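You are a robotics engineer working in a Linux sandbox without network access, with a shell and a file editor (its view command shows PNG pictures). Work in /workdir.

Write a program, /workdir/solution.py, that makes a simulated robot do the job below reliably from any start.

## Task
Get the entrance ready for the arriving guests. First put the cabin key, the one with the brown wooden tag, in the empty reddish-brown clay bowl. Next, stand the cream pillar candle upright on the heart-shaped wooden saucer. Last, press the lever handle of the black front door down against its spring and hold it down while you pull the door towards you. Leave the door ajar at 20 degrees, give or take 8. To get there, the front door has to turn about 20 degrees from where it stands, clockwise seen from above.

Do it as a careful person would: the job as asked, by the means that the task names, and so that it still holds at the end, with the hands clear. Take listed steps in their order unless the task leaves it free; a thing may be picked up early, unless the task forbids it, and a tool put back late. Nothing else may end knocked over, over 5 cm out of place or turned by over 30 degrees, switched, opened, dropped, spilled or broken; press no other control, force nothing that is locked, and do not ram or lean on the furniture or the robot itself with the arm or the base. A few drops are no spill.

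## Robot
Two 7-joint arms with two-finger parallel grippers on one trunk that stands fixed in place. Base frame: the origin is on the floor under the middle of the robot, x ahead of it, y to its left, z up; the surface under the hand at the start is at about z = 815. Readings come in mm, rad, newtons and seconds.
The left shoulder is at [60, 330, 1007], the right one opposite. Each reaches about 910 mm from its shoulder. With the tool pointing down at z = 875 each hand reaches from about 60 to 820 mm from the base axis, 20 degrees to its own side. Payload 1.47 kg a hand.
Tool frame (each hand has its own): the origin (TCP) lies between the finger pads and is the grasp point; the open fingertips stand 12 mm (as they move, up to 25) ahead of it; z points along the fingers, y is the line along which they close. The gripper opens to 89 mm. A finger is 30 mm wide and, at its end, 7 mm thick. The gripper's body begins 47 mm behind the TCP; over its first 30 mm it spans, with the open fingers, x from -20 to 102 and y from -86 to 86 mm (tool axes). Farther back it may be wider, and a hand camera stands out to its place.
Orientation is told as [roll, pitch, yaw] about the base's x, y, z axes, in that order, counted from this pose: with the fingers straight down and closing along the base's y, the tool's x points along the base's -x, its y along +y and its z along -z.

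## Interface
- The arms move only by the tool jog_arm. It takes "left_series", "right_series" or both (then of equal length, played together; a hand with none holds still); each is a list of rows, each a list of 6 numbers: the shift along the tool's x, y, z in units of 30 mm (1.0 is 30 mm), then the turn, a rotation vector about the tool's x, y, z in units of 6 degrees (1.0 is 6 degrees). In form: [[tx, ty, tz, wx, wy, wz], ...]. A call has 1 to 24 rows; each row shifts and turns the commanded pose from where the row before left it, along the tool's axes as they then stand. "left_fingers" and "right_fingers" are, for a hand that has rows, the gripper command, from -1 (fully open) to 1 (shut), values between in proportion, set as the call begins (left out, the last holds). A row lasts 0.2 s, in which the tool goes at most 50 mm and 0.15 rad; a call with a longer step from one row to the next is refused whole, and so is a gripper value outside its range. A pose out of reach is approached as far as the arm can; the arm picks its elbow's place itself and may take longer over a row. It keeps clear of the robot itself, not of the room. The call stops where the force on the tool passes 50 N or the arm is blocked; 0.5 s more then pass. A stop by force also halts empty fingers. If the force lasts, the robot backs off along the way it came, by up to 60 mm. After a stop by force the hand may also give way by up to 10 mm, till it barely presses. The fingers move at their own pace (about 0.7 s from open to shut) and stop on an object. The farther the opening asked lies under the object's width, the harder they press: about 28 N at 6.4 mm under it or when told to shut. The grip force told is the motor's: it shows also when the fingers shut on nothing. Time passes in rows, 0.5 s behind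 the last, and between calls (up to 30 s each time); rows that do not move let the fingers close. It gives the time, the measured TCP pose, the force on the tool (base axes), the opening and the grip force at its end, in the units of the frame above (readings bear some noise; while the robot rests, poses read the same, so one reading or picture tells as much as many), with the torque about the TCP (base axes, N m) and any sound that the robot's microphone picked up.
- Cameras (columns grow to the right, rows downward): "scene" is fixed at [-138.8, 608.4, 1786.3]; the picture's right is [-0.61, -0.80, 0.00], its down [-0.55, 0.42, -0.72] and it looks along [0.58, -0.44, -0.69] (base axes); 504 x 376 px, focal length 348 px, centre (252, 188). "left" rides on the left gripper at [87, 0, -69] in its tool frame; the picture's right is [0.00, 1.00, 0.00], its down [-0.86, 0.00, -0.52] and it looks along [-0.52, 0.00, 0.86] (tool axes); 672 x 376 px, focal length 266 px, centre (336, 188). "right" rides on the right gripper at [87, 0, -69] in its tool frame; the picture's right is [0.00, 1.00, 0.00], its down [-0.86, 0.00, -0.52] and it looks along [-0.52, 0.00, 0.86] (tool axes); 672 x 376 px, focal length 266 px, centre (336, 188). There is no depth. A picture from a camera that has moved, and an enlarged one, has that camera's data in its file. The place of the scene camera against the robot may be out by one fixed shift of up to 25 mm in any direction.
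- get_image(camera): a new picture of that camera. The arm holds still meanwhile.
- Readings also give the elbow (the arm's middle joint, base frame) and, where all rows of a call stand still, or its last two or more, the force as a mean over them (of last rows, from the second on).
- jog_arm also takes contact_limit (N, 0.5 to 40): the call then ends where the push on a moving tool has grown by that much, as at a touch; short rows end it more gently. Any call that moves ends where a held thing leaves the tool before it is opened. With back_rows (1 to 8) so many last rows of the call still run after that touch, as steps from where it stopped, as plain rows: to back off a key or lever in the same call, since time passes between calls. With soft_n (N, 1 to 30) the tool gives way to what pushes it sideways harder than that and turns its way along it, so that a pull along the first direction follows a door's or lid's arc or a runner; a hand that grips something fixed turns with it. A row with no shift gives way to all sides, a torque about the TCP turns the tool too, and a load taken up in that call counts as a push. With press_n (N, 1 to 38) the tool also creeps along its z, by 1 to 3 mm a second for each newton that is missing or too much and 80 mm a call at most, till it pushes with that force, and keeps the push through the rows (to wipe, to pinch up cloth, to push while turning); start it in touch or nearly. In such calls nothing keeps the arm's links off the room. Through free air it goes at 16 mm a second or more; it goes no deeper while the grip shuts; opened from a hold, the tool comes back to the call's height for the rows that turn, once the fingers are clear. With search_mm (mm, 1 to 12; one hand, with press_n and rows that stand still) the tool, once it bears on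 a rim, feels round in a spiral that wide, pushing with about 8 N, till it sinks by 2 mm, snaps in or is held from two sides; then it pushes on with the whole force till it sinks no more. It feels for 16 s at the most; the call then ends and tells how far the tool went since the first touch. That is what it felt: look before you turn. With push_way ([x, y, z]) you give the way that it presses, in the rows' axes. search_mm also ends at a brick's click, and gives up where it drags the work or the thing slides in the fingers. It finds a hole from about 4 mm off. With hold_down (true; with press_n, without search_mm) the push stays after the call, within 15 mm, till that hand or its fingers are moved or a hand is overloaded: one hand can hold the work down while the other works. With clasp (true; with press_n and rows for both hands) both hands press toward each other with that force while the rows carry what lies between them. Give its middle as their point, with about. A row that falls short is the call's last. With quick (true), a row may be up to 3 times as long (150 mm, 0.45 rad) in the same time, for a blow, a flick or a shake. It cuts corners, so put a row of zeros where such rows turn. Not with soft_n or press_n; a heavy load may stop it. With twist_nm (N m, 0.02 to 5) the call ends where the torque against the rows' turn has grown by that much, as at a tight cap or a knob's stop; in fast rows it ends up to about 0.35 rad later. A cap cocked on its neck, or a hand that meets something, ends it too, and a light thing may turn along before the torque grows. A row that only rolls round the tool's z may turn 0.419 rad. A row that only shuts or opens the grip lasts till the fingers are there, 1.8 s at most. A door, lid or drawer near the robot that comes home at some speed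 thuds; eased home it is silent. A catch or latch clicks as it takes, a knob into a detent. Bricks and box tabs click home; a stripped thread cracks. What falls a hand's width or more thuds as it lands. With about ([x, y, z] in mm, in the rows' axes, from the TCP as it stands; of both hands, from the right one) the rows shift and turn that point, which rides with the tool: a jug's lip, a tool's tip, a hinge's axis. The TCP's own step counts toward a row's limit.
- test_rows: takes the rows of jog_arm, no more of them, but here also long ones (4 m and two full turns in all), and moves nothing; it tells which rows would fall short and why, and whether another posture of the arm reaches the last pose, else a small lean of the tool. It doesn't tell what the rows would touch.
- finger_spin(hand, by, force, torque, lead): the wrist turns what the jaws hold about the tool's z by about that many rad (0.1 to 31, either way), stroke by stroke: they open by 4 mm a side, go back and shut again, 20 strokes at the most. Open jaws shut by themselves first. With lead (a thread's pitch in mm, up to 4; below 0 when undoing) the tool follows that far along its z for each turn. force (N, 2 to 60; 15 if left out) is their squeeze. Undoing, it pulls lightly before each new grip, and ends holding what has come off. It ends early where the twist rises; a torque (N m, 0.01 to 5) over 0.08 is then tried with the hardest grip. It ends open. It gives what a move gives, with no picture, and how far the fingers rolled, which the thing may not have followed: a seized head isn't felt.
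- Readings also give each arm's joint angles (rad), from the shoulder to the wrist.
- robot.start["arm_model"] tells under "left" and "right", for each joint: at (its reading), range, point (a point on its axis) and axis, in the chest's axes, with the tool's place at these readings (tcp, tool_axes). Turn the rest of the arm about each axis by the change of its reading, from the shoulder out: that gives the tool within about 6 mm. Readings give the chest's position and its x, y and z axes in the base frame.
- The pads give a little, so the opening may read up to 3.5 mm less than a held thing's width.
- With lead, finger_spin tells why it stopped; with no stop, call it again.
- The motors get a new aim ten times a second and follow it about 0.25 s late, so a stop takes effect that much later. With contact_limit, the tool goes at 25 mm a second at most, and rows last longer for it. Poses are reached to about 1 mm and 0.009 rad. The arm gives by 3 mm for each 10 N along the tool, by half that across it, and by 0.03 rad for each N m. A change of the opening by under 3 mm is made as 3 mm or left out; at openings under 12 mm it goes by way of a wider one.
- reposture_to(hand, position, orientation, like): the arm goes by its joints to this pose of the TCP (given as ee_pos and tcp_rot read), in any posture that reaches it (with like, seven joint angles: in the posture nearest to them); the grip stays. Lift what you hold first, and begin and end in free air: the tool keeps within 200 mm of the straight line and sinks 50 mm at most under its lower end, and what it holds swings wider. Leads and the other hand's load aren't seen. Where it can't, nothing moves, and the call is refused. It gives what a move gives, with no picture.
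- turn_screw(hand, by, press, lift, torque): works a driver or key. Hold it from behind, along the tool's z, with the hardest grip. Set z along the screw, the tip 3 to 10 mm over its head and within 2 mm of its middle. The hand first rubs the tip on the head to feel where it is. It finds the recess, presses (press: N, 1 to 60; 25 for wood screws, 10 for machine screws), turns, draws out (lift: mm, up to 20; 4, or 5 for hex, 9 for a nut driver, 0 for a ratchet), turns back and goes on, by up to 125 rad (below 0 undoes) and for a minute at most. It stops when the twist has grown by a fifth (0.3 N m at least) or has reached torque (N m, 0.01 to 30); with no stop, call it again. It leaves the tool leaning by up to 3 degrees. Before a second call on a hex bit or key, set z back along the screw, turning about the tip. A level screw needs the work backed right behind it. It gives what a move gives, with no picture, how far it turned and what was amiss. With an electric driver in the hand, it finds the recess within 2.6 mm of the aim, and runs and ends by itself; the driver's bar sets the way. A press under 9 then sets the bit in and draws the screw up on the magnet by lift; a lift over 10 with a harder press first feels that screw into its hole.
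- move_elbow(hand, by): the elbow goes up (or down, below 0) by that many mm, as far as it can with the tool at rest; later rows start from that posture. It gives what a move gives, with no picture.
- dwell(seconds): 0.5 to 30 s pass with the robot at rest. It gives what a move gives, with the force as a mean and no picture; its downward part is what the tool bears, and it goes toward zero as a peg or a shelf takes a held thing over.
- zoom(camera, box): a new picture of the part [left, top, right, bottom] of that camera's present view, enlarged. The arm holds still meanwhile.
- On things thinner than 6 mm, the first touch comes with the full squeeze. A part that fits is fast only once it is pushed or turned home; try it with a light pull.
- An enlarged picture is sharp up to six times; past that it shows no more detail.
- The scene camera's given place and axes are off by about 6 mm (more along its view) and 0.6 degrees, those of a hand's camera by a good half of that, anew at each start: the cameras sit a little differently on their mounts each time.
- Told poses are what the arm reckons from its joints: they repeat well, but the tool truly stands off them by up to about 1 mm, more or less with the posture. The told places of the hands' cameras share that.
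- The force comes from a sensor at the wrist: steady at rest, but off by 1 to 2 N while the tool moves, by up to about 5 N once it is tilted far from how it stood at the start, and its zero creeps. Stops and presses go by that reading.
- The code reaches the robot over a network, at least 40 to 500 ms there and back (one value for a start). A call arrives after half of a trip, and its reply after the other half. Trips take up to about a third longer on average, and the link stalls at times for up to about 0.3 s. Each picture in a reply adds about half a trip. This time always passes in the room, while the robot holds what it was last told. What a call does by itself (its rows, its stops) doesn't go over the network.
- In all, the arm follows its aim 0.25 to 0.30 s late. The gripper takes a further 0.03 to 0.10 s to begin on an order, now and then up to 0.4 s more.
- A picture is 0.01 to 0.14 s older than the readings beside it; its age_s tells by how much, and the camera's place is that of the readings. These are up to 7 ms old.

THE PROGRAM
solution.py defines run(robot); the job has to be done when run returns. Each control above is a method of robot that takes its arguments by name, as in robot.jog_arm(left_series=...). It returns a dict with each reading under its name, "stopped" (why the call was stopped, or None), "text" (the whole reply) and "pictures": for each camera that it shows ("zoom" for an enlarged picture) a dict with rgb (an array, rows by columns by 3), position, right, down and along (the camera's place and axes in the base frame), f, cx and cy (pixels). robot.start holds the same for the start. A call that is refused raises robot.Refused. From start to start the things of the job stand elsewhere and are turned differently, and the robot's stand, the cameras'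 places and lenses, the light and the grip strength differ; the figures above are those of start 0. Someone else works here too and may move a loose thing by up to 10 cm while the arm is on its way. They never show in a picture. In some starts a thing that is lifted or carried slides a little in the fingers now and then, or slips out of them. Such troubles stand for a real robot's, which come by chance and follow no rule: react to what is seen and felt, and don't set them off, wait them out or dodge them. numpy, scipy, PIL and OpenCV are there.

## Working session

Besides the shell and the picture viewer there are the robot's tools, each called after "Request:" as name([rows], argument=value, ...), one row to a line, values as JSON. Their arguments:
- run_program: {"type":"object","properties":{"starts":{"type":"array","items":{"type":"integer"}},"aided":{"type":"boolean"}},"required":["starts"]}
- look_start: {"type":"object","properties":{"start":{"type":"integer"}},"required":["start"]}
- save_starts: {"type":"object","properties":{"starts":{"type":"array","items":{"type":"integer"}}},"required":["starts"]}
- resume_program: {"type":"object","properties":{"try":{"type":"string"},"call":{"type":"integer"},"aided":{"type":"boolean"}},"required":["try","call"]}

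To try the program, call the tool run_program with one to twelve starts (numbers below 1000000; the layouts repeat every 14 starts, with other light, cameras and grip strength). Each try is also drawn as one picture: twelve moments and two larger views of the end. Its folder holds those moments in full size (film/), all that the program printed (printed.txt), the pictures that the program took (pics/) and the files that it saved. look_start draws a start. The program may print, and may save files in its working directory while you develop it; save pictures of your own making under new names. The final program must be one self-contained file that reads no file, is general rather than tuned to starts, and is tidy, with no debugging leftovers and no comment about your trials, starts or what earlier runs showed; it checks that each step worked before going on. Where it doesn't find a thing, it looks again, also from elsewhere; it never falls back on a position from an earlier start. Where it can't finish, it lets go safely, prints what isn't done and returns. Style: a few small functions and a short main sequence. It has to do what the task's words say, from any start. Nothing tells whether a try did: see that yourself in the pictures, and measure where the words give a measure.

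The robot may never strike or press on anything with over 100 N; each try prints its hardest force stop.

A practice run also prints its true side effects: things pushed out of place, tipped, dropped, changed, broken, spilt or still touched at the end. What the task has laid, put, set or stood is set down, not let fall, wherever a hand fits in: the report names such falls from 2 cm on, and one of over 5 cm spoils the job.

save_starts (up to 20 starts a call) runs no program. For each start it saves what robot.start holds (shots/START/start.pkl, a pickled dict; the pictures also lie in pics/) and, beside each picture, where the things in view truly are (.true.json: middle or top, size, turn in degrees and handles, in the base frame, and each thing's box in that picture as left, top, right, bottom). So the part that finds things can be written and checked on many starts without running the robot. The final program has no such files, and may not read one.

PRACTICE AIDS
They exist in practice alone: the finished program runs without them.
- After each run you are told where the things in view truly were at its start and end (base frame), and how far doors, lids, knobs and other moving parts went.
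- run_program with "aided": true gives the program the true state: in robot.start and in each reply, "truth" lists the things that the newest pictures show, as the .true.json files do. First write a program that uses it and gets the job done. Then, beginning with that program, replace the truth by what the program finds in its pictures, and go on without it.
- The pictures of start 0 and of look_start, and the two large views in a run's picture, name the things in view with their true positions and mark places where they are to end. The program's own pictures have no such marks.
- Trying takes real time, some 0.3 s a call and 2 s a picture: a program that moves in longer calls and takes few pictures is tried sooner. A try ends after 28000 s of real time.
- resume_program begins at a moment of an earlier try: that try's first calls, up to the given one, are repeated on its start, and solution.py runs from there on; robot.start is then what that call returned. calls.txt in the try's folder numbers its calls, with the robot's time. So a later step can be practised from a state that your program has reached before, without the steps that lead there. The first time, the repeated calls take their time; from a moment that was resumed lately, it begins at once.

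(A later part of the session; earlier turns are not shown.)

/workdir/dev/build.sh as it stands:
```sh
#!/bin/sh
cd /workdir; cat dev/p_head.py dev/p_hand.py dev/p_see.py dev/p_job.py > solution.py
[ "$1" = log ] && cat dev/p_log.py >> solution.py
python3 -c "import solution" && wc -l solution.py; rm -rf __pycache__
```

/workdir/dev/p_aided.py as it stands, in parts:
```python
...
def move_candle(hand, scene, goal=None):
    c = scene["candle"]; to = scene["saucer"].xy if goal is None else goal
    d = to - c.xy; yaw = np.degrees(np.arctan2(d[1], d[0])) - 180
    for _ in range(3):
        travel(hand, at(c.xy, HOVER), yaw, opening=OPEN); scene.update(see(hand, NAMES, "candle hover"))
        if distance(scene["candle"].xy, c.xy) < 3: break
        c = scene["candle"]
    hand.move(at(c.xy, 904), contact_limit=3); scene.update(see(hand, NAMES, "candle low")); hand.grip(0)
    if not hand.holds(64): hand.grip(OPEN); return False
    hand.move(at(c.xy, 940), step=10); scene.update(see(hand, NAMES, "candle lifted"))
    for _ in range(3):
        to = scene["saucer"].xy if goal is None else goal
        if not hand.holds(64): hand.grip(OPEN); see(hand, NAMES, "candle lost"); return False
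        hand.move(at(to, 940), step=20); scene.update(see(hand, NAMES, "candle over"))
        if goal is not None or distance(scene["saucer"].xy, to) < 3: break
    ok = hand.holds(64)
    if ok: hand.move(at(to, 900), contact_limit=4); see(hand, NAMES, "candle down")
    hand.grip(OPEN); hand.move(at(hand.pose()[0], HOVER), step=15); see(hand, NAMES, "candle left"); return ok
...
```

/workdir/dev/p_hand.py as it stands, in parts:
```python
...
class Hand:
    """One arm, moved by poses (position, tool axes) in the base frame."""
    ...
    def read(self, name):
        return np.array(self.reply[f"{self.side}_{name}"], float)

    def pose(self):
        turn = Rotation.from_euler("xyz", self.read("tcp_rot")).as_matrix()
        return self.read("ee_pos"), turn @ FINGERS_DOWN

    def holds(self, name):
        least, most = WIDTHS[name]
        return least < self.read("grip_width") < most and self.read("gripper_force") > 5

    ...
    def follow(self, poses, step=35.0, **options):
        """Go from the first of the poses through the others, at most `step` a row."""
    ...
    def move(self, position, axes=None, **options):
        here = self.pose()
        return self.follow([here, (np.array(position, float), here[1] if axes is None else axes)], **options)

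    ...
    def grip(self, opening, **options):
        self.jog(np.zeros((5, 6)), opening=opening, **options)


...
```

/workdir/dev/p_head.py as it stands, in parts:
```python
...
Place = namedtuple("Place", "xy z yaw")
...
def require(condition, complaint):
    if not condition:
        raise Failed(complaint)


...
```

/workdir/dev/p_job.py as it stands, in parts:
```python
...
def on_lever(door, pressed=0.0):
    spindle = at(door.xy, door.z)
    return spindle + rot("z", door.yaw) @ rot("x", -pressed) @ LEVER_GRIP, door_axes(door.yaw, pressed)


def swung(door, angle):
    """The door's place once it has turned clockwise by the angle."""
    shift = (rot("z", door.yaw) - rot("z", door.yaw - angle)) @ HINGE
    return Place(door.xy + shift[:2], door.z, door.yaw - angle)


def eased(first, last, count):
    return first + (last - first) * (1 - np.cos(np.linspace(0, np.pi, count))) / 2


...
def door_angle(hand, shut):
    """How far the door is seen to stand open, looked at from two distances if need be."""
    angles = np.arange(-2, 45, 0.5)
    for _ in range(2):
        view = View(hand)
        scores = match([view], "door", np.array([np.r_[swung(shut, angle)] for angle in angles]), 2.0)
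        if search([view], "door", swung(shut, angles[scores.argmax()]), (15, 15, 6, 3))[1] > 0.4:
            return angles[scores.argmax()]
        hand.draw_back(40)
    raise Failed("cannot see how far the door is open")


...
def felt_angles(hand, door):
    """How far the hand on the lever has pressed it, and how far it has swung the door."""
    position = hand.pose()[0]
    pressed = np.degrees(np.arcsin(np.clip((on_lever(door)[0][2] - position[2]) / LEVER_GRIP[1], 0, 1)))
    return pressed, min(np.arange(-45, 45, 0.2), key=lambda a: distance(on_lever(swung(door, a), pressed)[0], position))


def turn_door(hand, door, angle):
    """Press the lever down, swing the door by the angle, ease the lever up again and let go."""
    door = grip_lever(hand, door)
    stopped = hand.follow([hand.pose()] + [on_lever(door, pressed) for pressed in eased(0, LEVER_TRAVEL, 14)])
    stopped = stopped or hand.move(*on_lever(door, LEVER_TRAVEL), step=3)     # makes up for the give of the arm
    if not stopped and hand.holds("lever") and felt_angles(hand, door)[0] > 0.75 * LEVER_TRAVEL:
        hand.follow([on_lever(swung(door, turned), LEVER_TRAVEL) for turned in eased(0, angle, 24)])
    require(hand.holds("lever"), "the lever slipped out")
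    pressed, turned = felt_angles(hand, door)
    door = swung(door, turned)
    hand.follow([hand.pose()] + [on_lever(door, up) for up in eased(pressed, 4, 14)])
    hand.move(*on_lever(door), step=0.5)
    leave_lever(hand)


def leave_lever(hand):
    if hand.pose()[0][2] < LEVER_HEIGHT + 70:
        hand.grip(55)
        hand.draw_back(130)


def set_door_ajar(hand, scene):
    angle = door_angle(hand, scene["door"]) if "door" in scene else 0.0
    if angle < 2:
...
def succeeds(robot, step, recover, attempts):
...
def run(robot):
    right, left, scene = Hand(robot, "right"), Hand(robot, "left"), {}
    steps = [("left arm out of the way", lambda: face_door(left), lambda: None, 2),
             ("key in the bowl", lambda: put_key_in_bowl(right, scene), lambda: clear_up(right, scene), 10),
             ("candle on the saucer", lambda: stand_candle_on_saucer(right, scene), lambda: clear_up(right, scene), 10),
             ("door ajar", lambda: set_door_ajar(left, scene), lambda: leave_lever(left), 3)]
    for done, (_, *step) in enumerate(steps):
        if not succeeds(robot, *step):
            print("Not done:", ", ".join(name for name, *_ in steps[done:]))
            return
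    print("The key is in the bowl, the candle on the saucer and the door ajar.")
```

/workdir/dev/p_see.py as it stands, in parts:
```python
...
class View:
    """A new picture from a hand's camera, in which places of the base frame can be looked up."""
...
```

View /tmp/m.png

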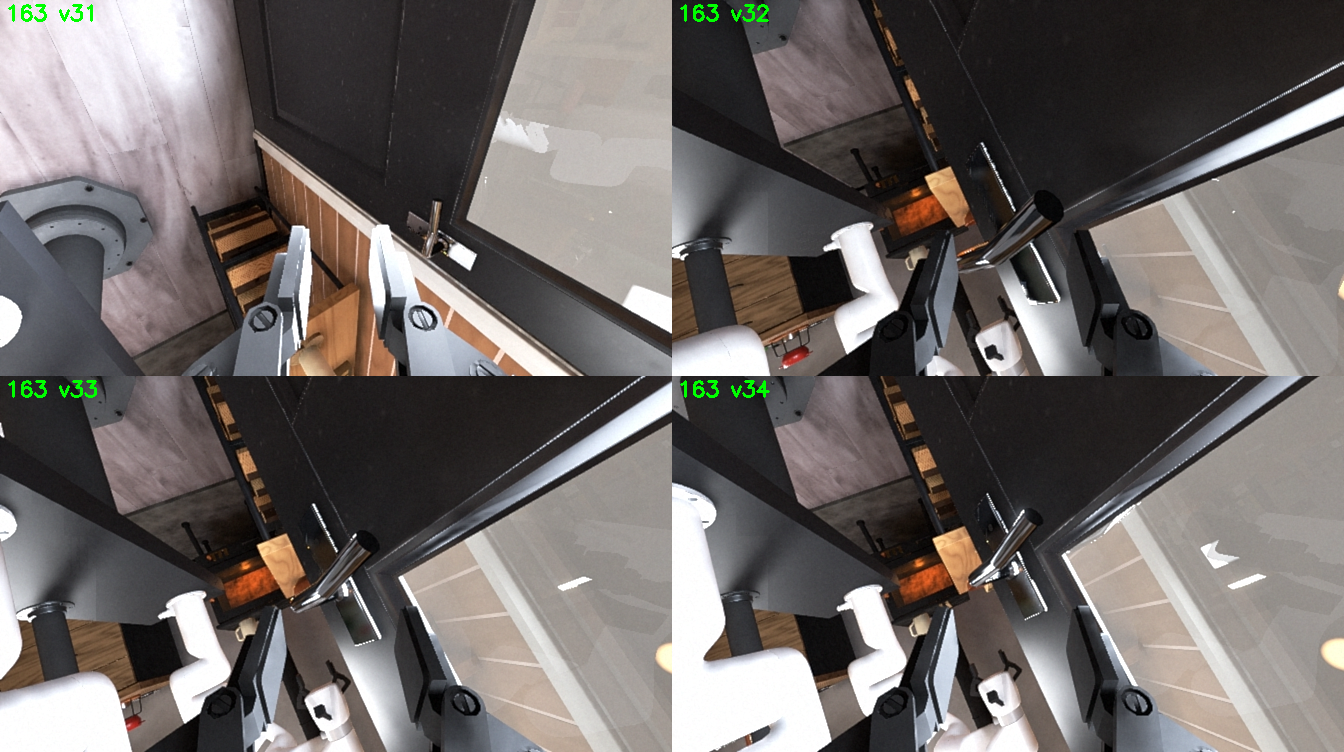

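```bash
cd /workdir && python3 - <<'EOF'
def edit(path, pairs):
    s=open(path).read()
    for a,b in pairs:
        assert s.count(a)==1,(path,a,s.count(a))
        s=s.replace(a,b)
    open(path,'w').write(s)
edit('dev/p_job.py',[
("""    require(hand.holds("lever"), "the lever slipped out")
""","""    if not hand.holds("lever"):
        print("The lever has slipped in the fingers.")
        hand.grip(30)
"""),
("looked at from two distances if need be","looked at from farther off if need be"),
("""    for _ in range(2):
        view = View(hand)
        scores""","""    for _ in range(3):
        view = View(hand)
        scores"""),
("lambda: leave_lever(left), 3)","lambda: leave_lever(left), 4)"),
])
EOF
cat > dev/p_door.py <<'EOF'


def run(robot):
    left, scene = Hand(robot, "left"), {}
    print(succeeds(robot, lambda: set_door_ajar(left, scene), lambda: leave_lever(left), 4))
    print(left.read("joint angles"))
EOF
cat dev/p_head.py dev/p_hand.py dev/p_see.py dev/p_job.py dev/p_door.py dev/p_log.py > solution.py; grep -E "^(8[0-9]|9[0-9]) " runs/018_start163/calls.txt | tr '\n' ';'; cut -c1-100 runs/018_start163/log.txt | sed -n 112,118p
```

```text
80 161.5 s jog_arm;81 161.6 s get_image;82 165.7 s jog_arm;83 167.1 s jog_arm;84 167.2 s get_image;85 169.3 s jog_arm;86 169.4 s get_image;87 174.3 s jog_arm;88 179.3 s jog_arm;89 181.4 s jog_arm;90 184.8 s jog_arm;91 186.5 s jog_arm;92 191.8 s jog_arm;93 193.9 s jog_arm;94 196.3 s jog_arm;95 196.4 s get_image;96 197.9 s jog_arm;97 198.1 s get_image;98 199.6 s jog_arm;99 199.7 s get_image;160.0 grip/let_go [ 530. -138.  915.] w88.7 g0 F[-0. -0. -0.] 
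161.5 draw_back/let_go [ 531. -139.  965.] w88.7 g0 F[-0. -0. -0.] 
   v29 candle r200 [ 527.3 -143.1  815.     0. ] 0.55
   v29 candle r15 [ 528.  -139.5  827.   -77.9] 0.76
   v29 saucer r7 [ 531.  -137.7  815.   -75.6] 0.66
165.7 travel/stand_candle_on_saucer [ 370. -180. 1145.] w88.7 g0 F[ 0. -0.  0.] 
167.1 find_door/set_door_ajar [ 400.  350. 1150.] w30.1 g0 F[ 0. -0. -0.] 
```

Request:
resume_program(try="018_start163", call=82)

```text
start 163: the program ran to its end; ended at 213 s after 17 calls; force stops 0; side effects: none; picture: runs/019_start163/film.png
truly, at the start (base frame, mm): cabin key middle [430.0, -318.0, 822.0], turned 90.0 degrees; clay bowl top [480.0, -468.0, 819.0], turned 90.0 degrees; pillar candle middle [528.0, -322.0, 865.0], turned -153.0 degrees; heart saucer middle [533.0, -139.0, 821.0], turned 14.0 degrees; front door middle [772.0, 650.0, 999.0], turned to 0.0 degrees (shut 0.0, open 100.0); red wine bottle middle [670.0, -169.0, 1450.0], turned -94.0 degrees; red wine bottle middle [670.0, -80.0, 1450.0], turned -94.0 degrees; red wine bottle middle [671.0, -259.0, 1450.0], turned -102.0 degrees; red wine bottle middle [670.0, -350.0, 1450.0], turned -96.0 degrees
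truly, at the end (base frame, mm): cabin key middle [480.0, -447.0, 854.0], turned 92.0 degrees; clay bowl top [480.0, -468.0, 819.0], turned 90.0 degrees; pillar candle middle [533.0, -138.0, 877.0], turned -157.0 degrees; heart saucer middle [534.0, -138.0, 821.0], turned 14.0 degrees; front door middle [626.0, 669.0, 999.0], turned to 21.6 degrees (shut 0.0, open 100.0); front door lever middle [519.0, 401.0, 1021.0], turned to -0.0 degrees (shut 0.0, open 40.0); red wine bottle middle [670.0, -169.0, 1450.0], turned -94.0 degrees; red wine bottle middle [671.0, -259.0, 1450.0], turned -102.0 degrees; red wine bottle middle [670.0, -80.0, 1450.0], turned -94.0 degrees; clay bowl middle [480.0, -468.0, 843.0], turned 90.0 degrees; red wine bottle middle [670.0, -350.0, 1450.0], turned -96.0 degrees
truly, parts that move: front door turns from 0 (shut) to 100 (open) degrees: 0 at the start, 0 to 21.8 on the way, 21.6 at the end; front door lever turns from 0 (shut) to 40 (open) degrees: -0 at the start, -0 to 40 on the way, -0 at the end
True
[-0.442 -0.691 -0.148  2.4    0.412  1.089  0.56 ]
```

```bash
cd /workdir && cut -c1-200 runs/019_start163/log.txt
```

```text
167.1 find_door/set_door_ajar [ 400.  350. 1150.] w29.4 g0 F[ 0. -0.  0.] 
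169.3 find_door/set_door_ajar [ 409.  580. 1151.] w30.1 g0 F[ 0. -0. -0.] 
   v2 door r100 [ 752.5  320.2 1020.8    1.7] 0.92
   v2 door r20 [ 752.1  320.2 1020.9    1.6] 0.92
173.7 grip_lever/turn_door [ 641.  398. 1096.] w54.9 g0 F[ 0. -0.  0.] 
177.9 grip_lever/turn_door [ 692.  398. 1022.] w54.9 g0 F[ 0. -0. -0.] 
179.9 grip/grip_lever [ 692.  398. 1023.] w15.5 g23 F[ 2. -0.  2.] 
183.4 turn_door/set_door_ajar [694. 387. 980.] w18.0 g23 F[ 2.  7. 14.] 
185.0 turn_door/set_door_ajar [694. 382. 971.] w16.7 g23 F[ 2.  9. 17.] 
190.3 turn_door/set_door_ajar [471. 435. 970.] w16.7 g23 F[ 9. 17.  8.] 
193.8 turn_door/set_door_ajar [473. 442. 994.] w5.6 g21 F[  9.  16. -18.]  | heard: thud
208.2 turn_door/set_door_ajar [ 468.  443. 1000.] w6.8 g22 F[ 1.  4. -0.] stopped in row 12 (left hand): the arm was blocked (hand on something outside); the comman
210.3 grip/leave_lever [ 468.  441. 1001.] w55.2 g0 F[ 0.  0. -0.] 
212.7 draw_back/leave_lever [ 400.  466. 1109.] w55.2 g0 F[ 1. -0. -0.] 
   v3 door r15 [ 485.3  368.4 1025.5  -19.5] 0.81
door angle 21.5
```

```bash
cd /workdir && python3 - <<'EOF'
def edit(path, pairs):
    s=open(path).read()
    for a,b in pairs:
        assert s.count(a)==1,(path,a,s.count(a))
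        s=s.replace(a,b)
    open(path,'w').write(s)
edit('dev/p_job.py',[
("""    if not hand.holds("lever"):
        print("The lever has slipped in the fingers.")
        hand.grip(30)
    pressed, turned = felt_angles(hand, door)
    door = swung(door, turned)
    hand.follow([hand.pose()] + [on_lever(door, up) for up in eased(pressed, 4, 14)])
    hand.move(*on_lever(door), step=0.5)
    leave_lever(hand)
""","""    pressed, turned = felt_angles(hand, door)
    ease_lever_up(hand, swung(door, turned), pressed)
    leave_lever(hand)


def ease_lever_up(hand, door, pressed):
    \"\"\"A lever that has slipped off the pads rides up loosely between the fingers.\"\"\"
    if not hand.holds("lever"):
        hand.grip(30)
    hand.follow([hand.pose()] + [on_lever(door, up) for up in eased(pressed, 4, 14)])
    if hand.holds("lever"):
        hand.move(*on_lever(door), step=0.5)
    else:
        print("The lever slipped in the fingers.")
"""),
])
EOF
cat dev/p_head.py dev/p_hand.py dev/p_see.py dev/p_job.py dev/p_door.py dev/p_log.py > solution.py
```

```text
(no output)
```

Request:
resume_program(try="018_start163", call=82)

```text
start 163: the program ran to its end; ended at 201 s after 14 calls; force stops 0; side effects: none; picture: runs/020_start163/film.png
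truly, at the start (base frame, mm): cabin key middle [430.0, -318.0, 822.0], turned 90.0 degrees; clay bowl top [480.0, -468.0, 819.0], turned 90.0 degrees; pillar candle middle [528.0, -322.0, 865.0], turned -153.0 degrees; heart saucer middle [533.0, -139.0, 821.0], turned 14.0 degrees; front door middle [772.0, 650.0, 999.0], turned to 0.0 degrees (shut 0.0, open 100.0); red wine bottle middle [670.0, -169.0, 1450.0], turned -94.0 degrees; red wine bottle middle [670.0, -80.0, 1450.0], turned -94.0 degrees; red wine bottle middle [671.0, -259.0, 1450.0], turned -102.0 degrees; red wine bottle middle [670.0, -350.0, 1450.0], turned -96.0 degrees
truly, at the end (base frame, mm): cabin key middle [480.0, -447.0, 854.0], turned 92.0 degrees; clay bowl top [480.0, -468.0, 819.0], turned 90.0 degrees; pillar candle middle [533.0, -138.0, 877.0], turned -157.0 degrees; heart saucer middle [534.0, -138.0, 821.0], turned 14.0 degrees; front door middle [629.0, 668.0, 999.0], turned to 21.2 degrees (shut 0.0, open 100.0); front door lever middle [524.0, 399.0, 1021.0], turned to -0.0 degrees (shut 0.0, open 40.0); red wine bottle middle [670.0, -169.0, 1450.0], turned -94.0 degrees; red wine bottle middle [671.0, -259.0, 1450.0], turned -102.0 degrees; red wine bottle middle [670.0, -80.0, 1450.0], turned -94.0 degrees; clay bowl middle [480.0, -468.0, 843.0], turned 90.0 degrees; red wine bottle middle [670.0, -350.0, 1450.0], turned -96.0 degrees
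truly, parts that move: front door turns from 0 (shut) to 100 (open) degrees: 0 at the start, 0 to 21.7 on the way, 21.2 at the end; front door lever turns from 0 (shut) to 40 (open) degrees: -0 at the start, -0 to 40 on the way, -0 at the end
The lever slipped in the fingers.
True
[-0.438 -0.613 -0.18   2.316  0.454  1.166  0.539]
```

```bash
cd /workdir && cut -c1-200 runs/020_start163/log.txt | tail -12
# variant: go on from the moment just after the first try's swing, where the lever had slid off the pads
cat dev/p_head.py dev/p_hand.py dev/p_see.py dev/p_job.py > solution.py; cat >> solution.py <<'EOF'
def run(robot):
    hand = Hand(robot, "left"); door = Place(np.array([753.1, 319.9]), 1020.4, 1.8)
    pressed, turned = felt_angles(hand, door)
    ease_lever_up(hand, swung(door, turned), pressed); leave_lever(hand)
    print(pressed, turned, door_angle(hand, door))
EOF
cat dev/p_log.py >> solution.py
```

```text
   v2 door r20 [ 752.3  320.5 1020.6    1.6] 0.92
174.1 grip_lever/turn_door [ 640.  398. 1094.] w54.9 g0 F[ 0. -0. -0.] 
179.1 grip_lever/turn_door [ 692.  398. 1022.] w54.9 g0 F[ 1. -0. -0.] 
181.1 grip/grip_lever [ 692.  398. 1023.] w15.5 g23 F[1. 0. 2.] 
184.6 turn_door/set_door_ajar [694. 387. 981.] w18.0 g23 F[ 2.  7. 14.] 
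186.2 turn_door/set_door_ajar [693. 381. 972.] w16.7 g23 F[ 2.  9. 16.] 
191.5 turn_door/set_door_ajar [471. 435. 971.] w16.7 g23 F[10. 17.  7.] 
195.0 ease_lever_up/turn_door [472. 442. 994.] w5.6 g21 F[  9.  16. -17.]  | heard: thud
198.0 grip/leave_lever [471. 442. 994.] w54.2 g0 F[ 1.  0. -0.] 
200.4 draw_back/leave_lever [ 408.  470. 1116.] w54.2 g0 F[ 1.  0. -0.] 
   v3 door r15 [ 490.8  366.2 1026.4  -18.9] 0.77
door angle 21.0
```

Request:
resume_program(try="018_start163", call=92)

```text
start 163: the program ran to its end; ended at 202 s after 5 calls; force stops 0; side effects: none; picture: runs/021_start163/film.png
truly, at the start (base frame, mm): cabin key middle [430.0, -318.0, 822.0], turned 90.0 degrees; clay bowl top [480.0, -468.0, 819.0], turned 90.0 degrees; pillar candle middle [528.0, -322.0, 865.0], turned -153.0 degrees; heart saucer middle [533.0, -139.0, 821.0], turned 14.0 degrees; front door middle [772.0, 650.0, 999.0], turned to 0.0 degrees (shut 0.0, open 100.0); red wine bottle middle [670.0, -169.0, 1450.0], turned -94.0 degrees; red wine bottle middle [670.0, -80.0, 1450.0], turned -94.0 degrees; red wine bottle middle [671.0, -259.0, 1450.0], turned -102.0 degrees; red wine bottle middle [670.0, -350.0, 1450.0], turned -96.0 degrees
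truly, at the end (base frame, mm): cabin key middle [480.0, -447.0, 854.0], turned 92.0 degrees; clay bowl top [480.0, -468.0, 819.0], turned 90.0 degrees; pillar candle middle [533.0, -138.0, 877.0], turned -157.0 degrees; heart saucer middle [534.0, -138.0, 821.0], turned 14.0 degrees; front door middle [629.0, 668.0, 999.0], turned to 21.0 degrees (shut 0.0, open 100.0); front door lever middle [526.0, 398.0, 1021.0], turned to -0.0 degrees (shut 0.0, open 40.0); red wine bottle middle [670.0, -169.0, 1450.0], turned -94.0 degrees; red wine bottle middle [671.0, -259.0, 1450.0], turned -102.0 degrees; red wine bottle middle [670.0, -80.0, 1450.0], turned -94.0 degrees; clay bowl middle [480.0, -468.0, 843.0], turned 90.0 degrees; red wine bottle middle [670.0, -350.0, 1450.0], turned -96.0 degrees
truly, parts that move: front door turns from 0 (shut) to 100 (open) degrees: 0 at the start, 0 to 21.7 on the way, 21 at the end; front door lever turns from 0 (shut) to 40 (open) degrees: -0 at the start, -0 to 40 on the way, -0 at the end
The lever slipped in the fingers.
43.82833278967965 19.80000000000092 21.0
```

```bash
cd /workdir && cut -c1-200 runs/021_start163/log.txt | tail -12; dev/build.sh log
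```

```text
193.8 grip/ease_lever_up [472. 431. 973.] w30.1 g0 F[ 1.  2. 11.] 
197.2 ease_lever_up/<module> [ 474.  438. 1002.] w30.1 g0 F[ 1.  0. -0.]  | heard: thud
199.3 grip/leave_lever [ 474.  438. 1002.] w54.9 g0 F[ 0.  0. -0.] 
201.7 draw_back/leave_lever [ 407.  471. 1107.] w54.9 g0 F[ 1.  0. -0.] 
   v1 door r15 [ 492.4  365.2 1026.4  -18.5] 0.78
door angle 21.0
750 solution.py
```

```bash
cd /workdir
tail -3 solution.py
```

```text
_angle = door_angle
def door_angle(hand, shut):
    a = _angle(hand, shut); _log("door angle", a); return a
```

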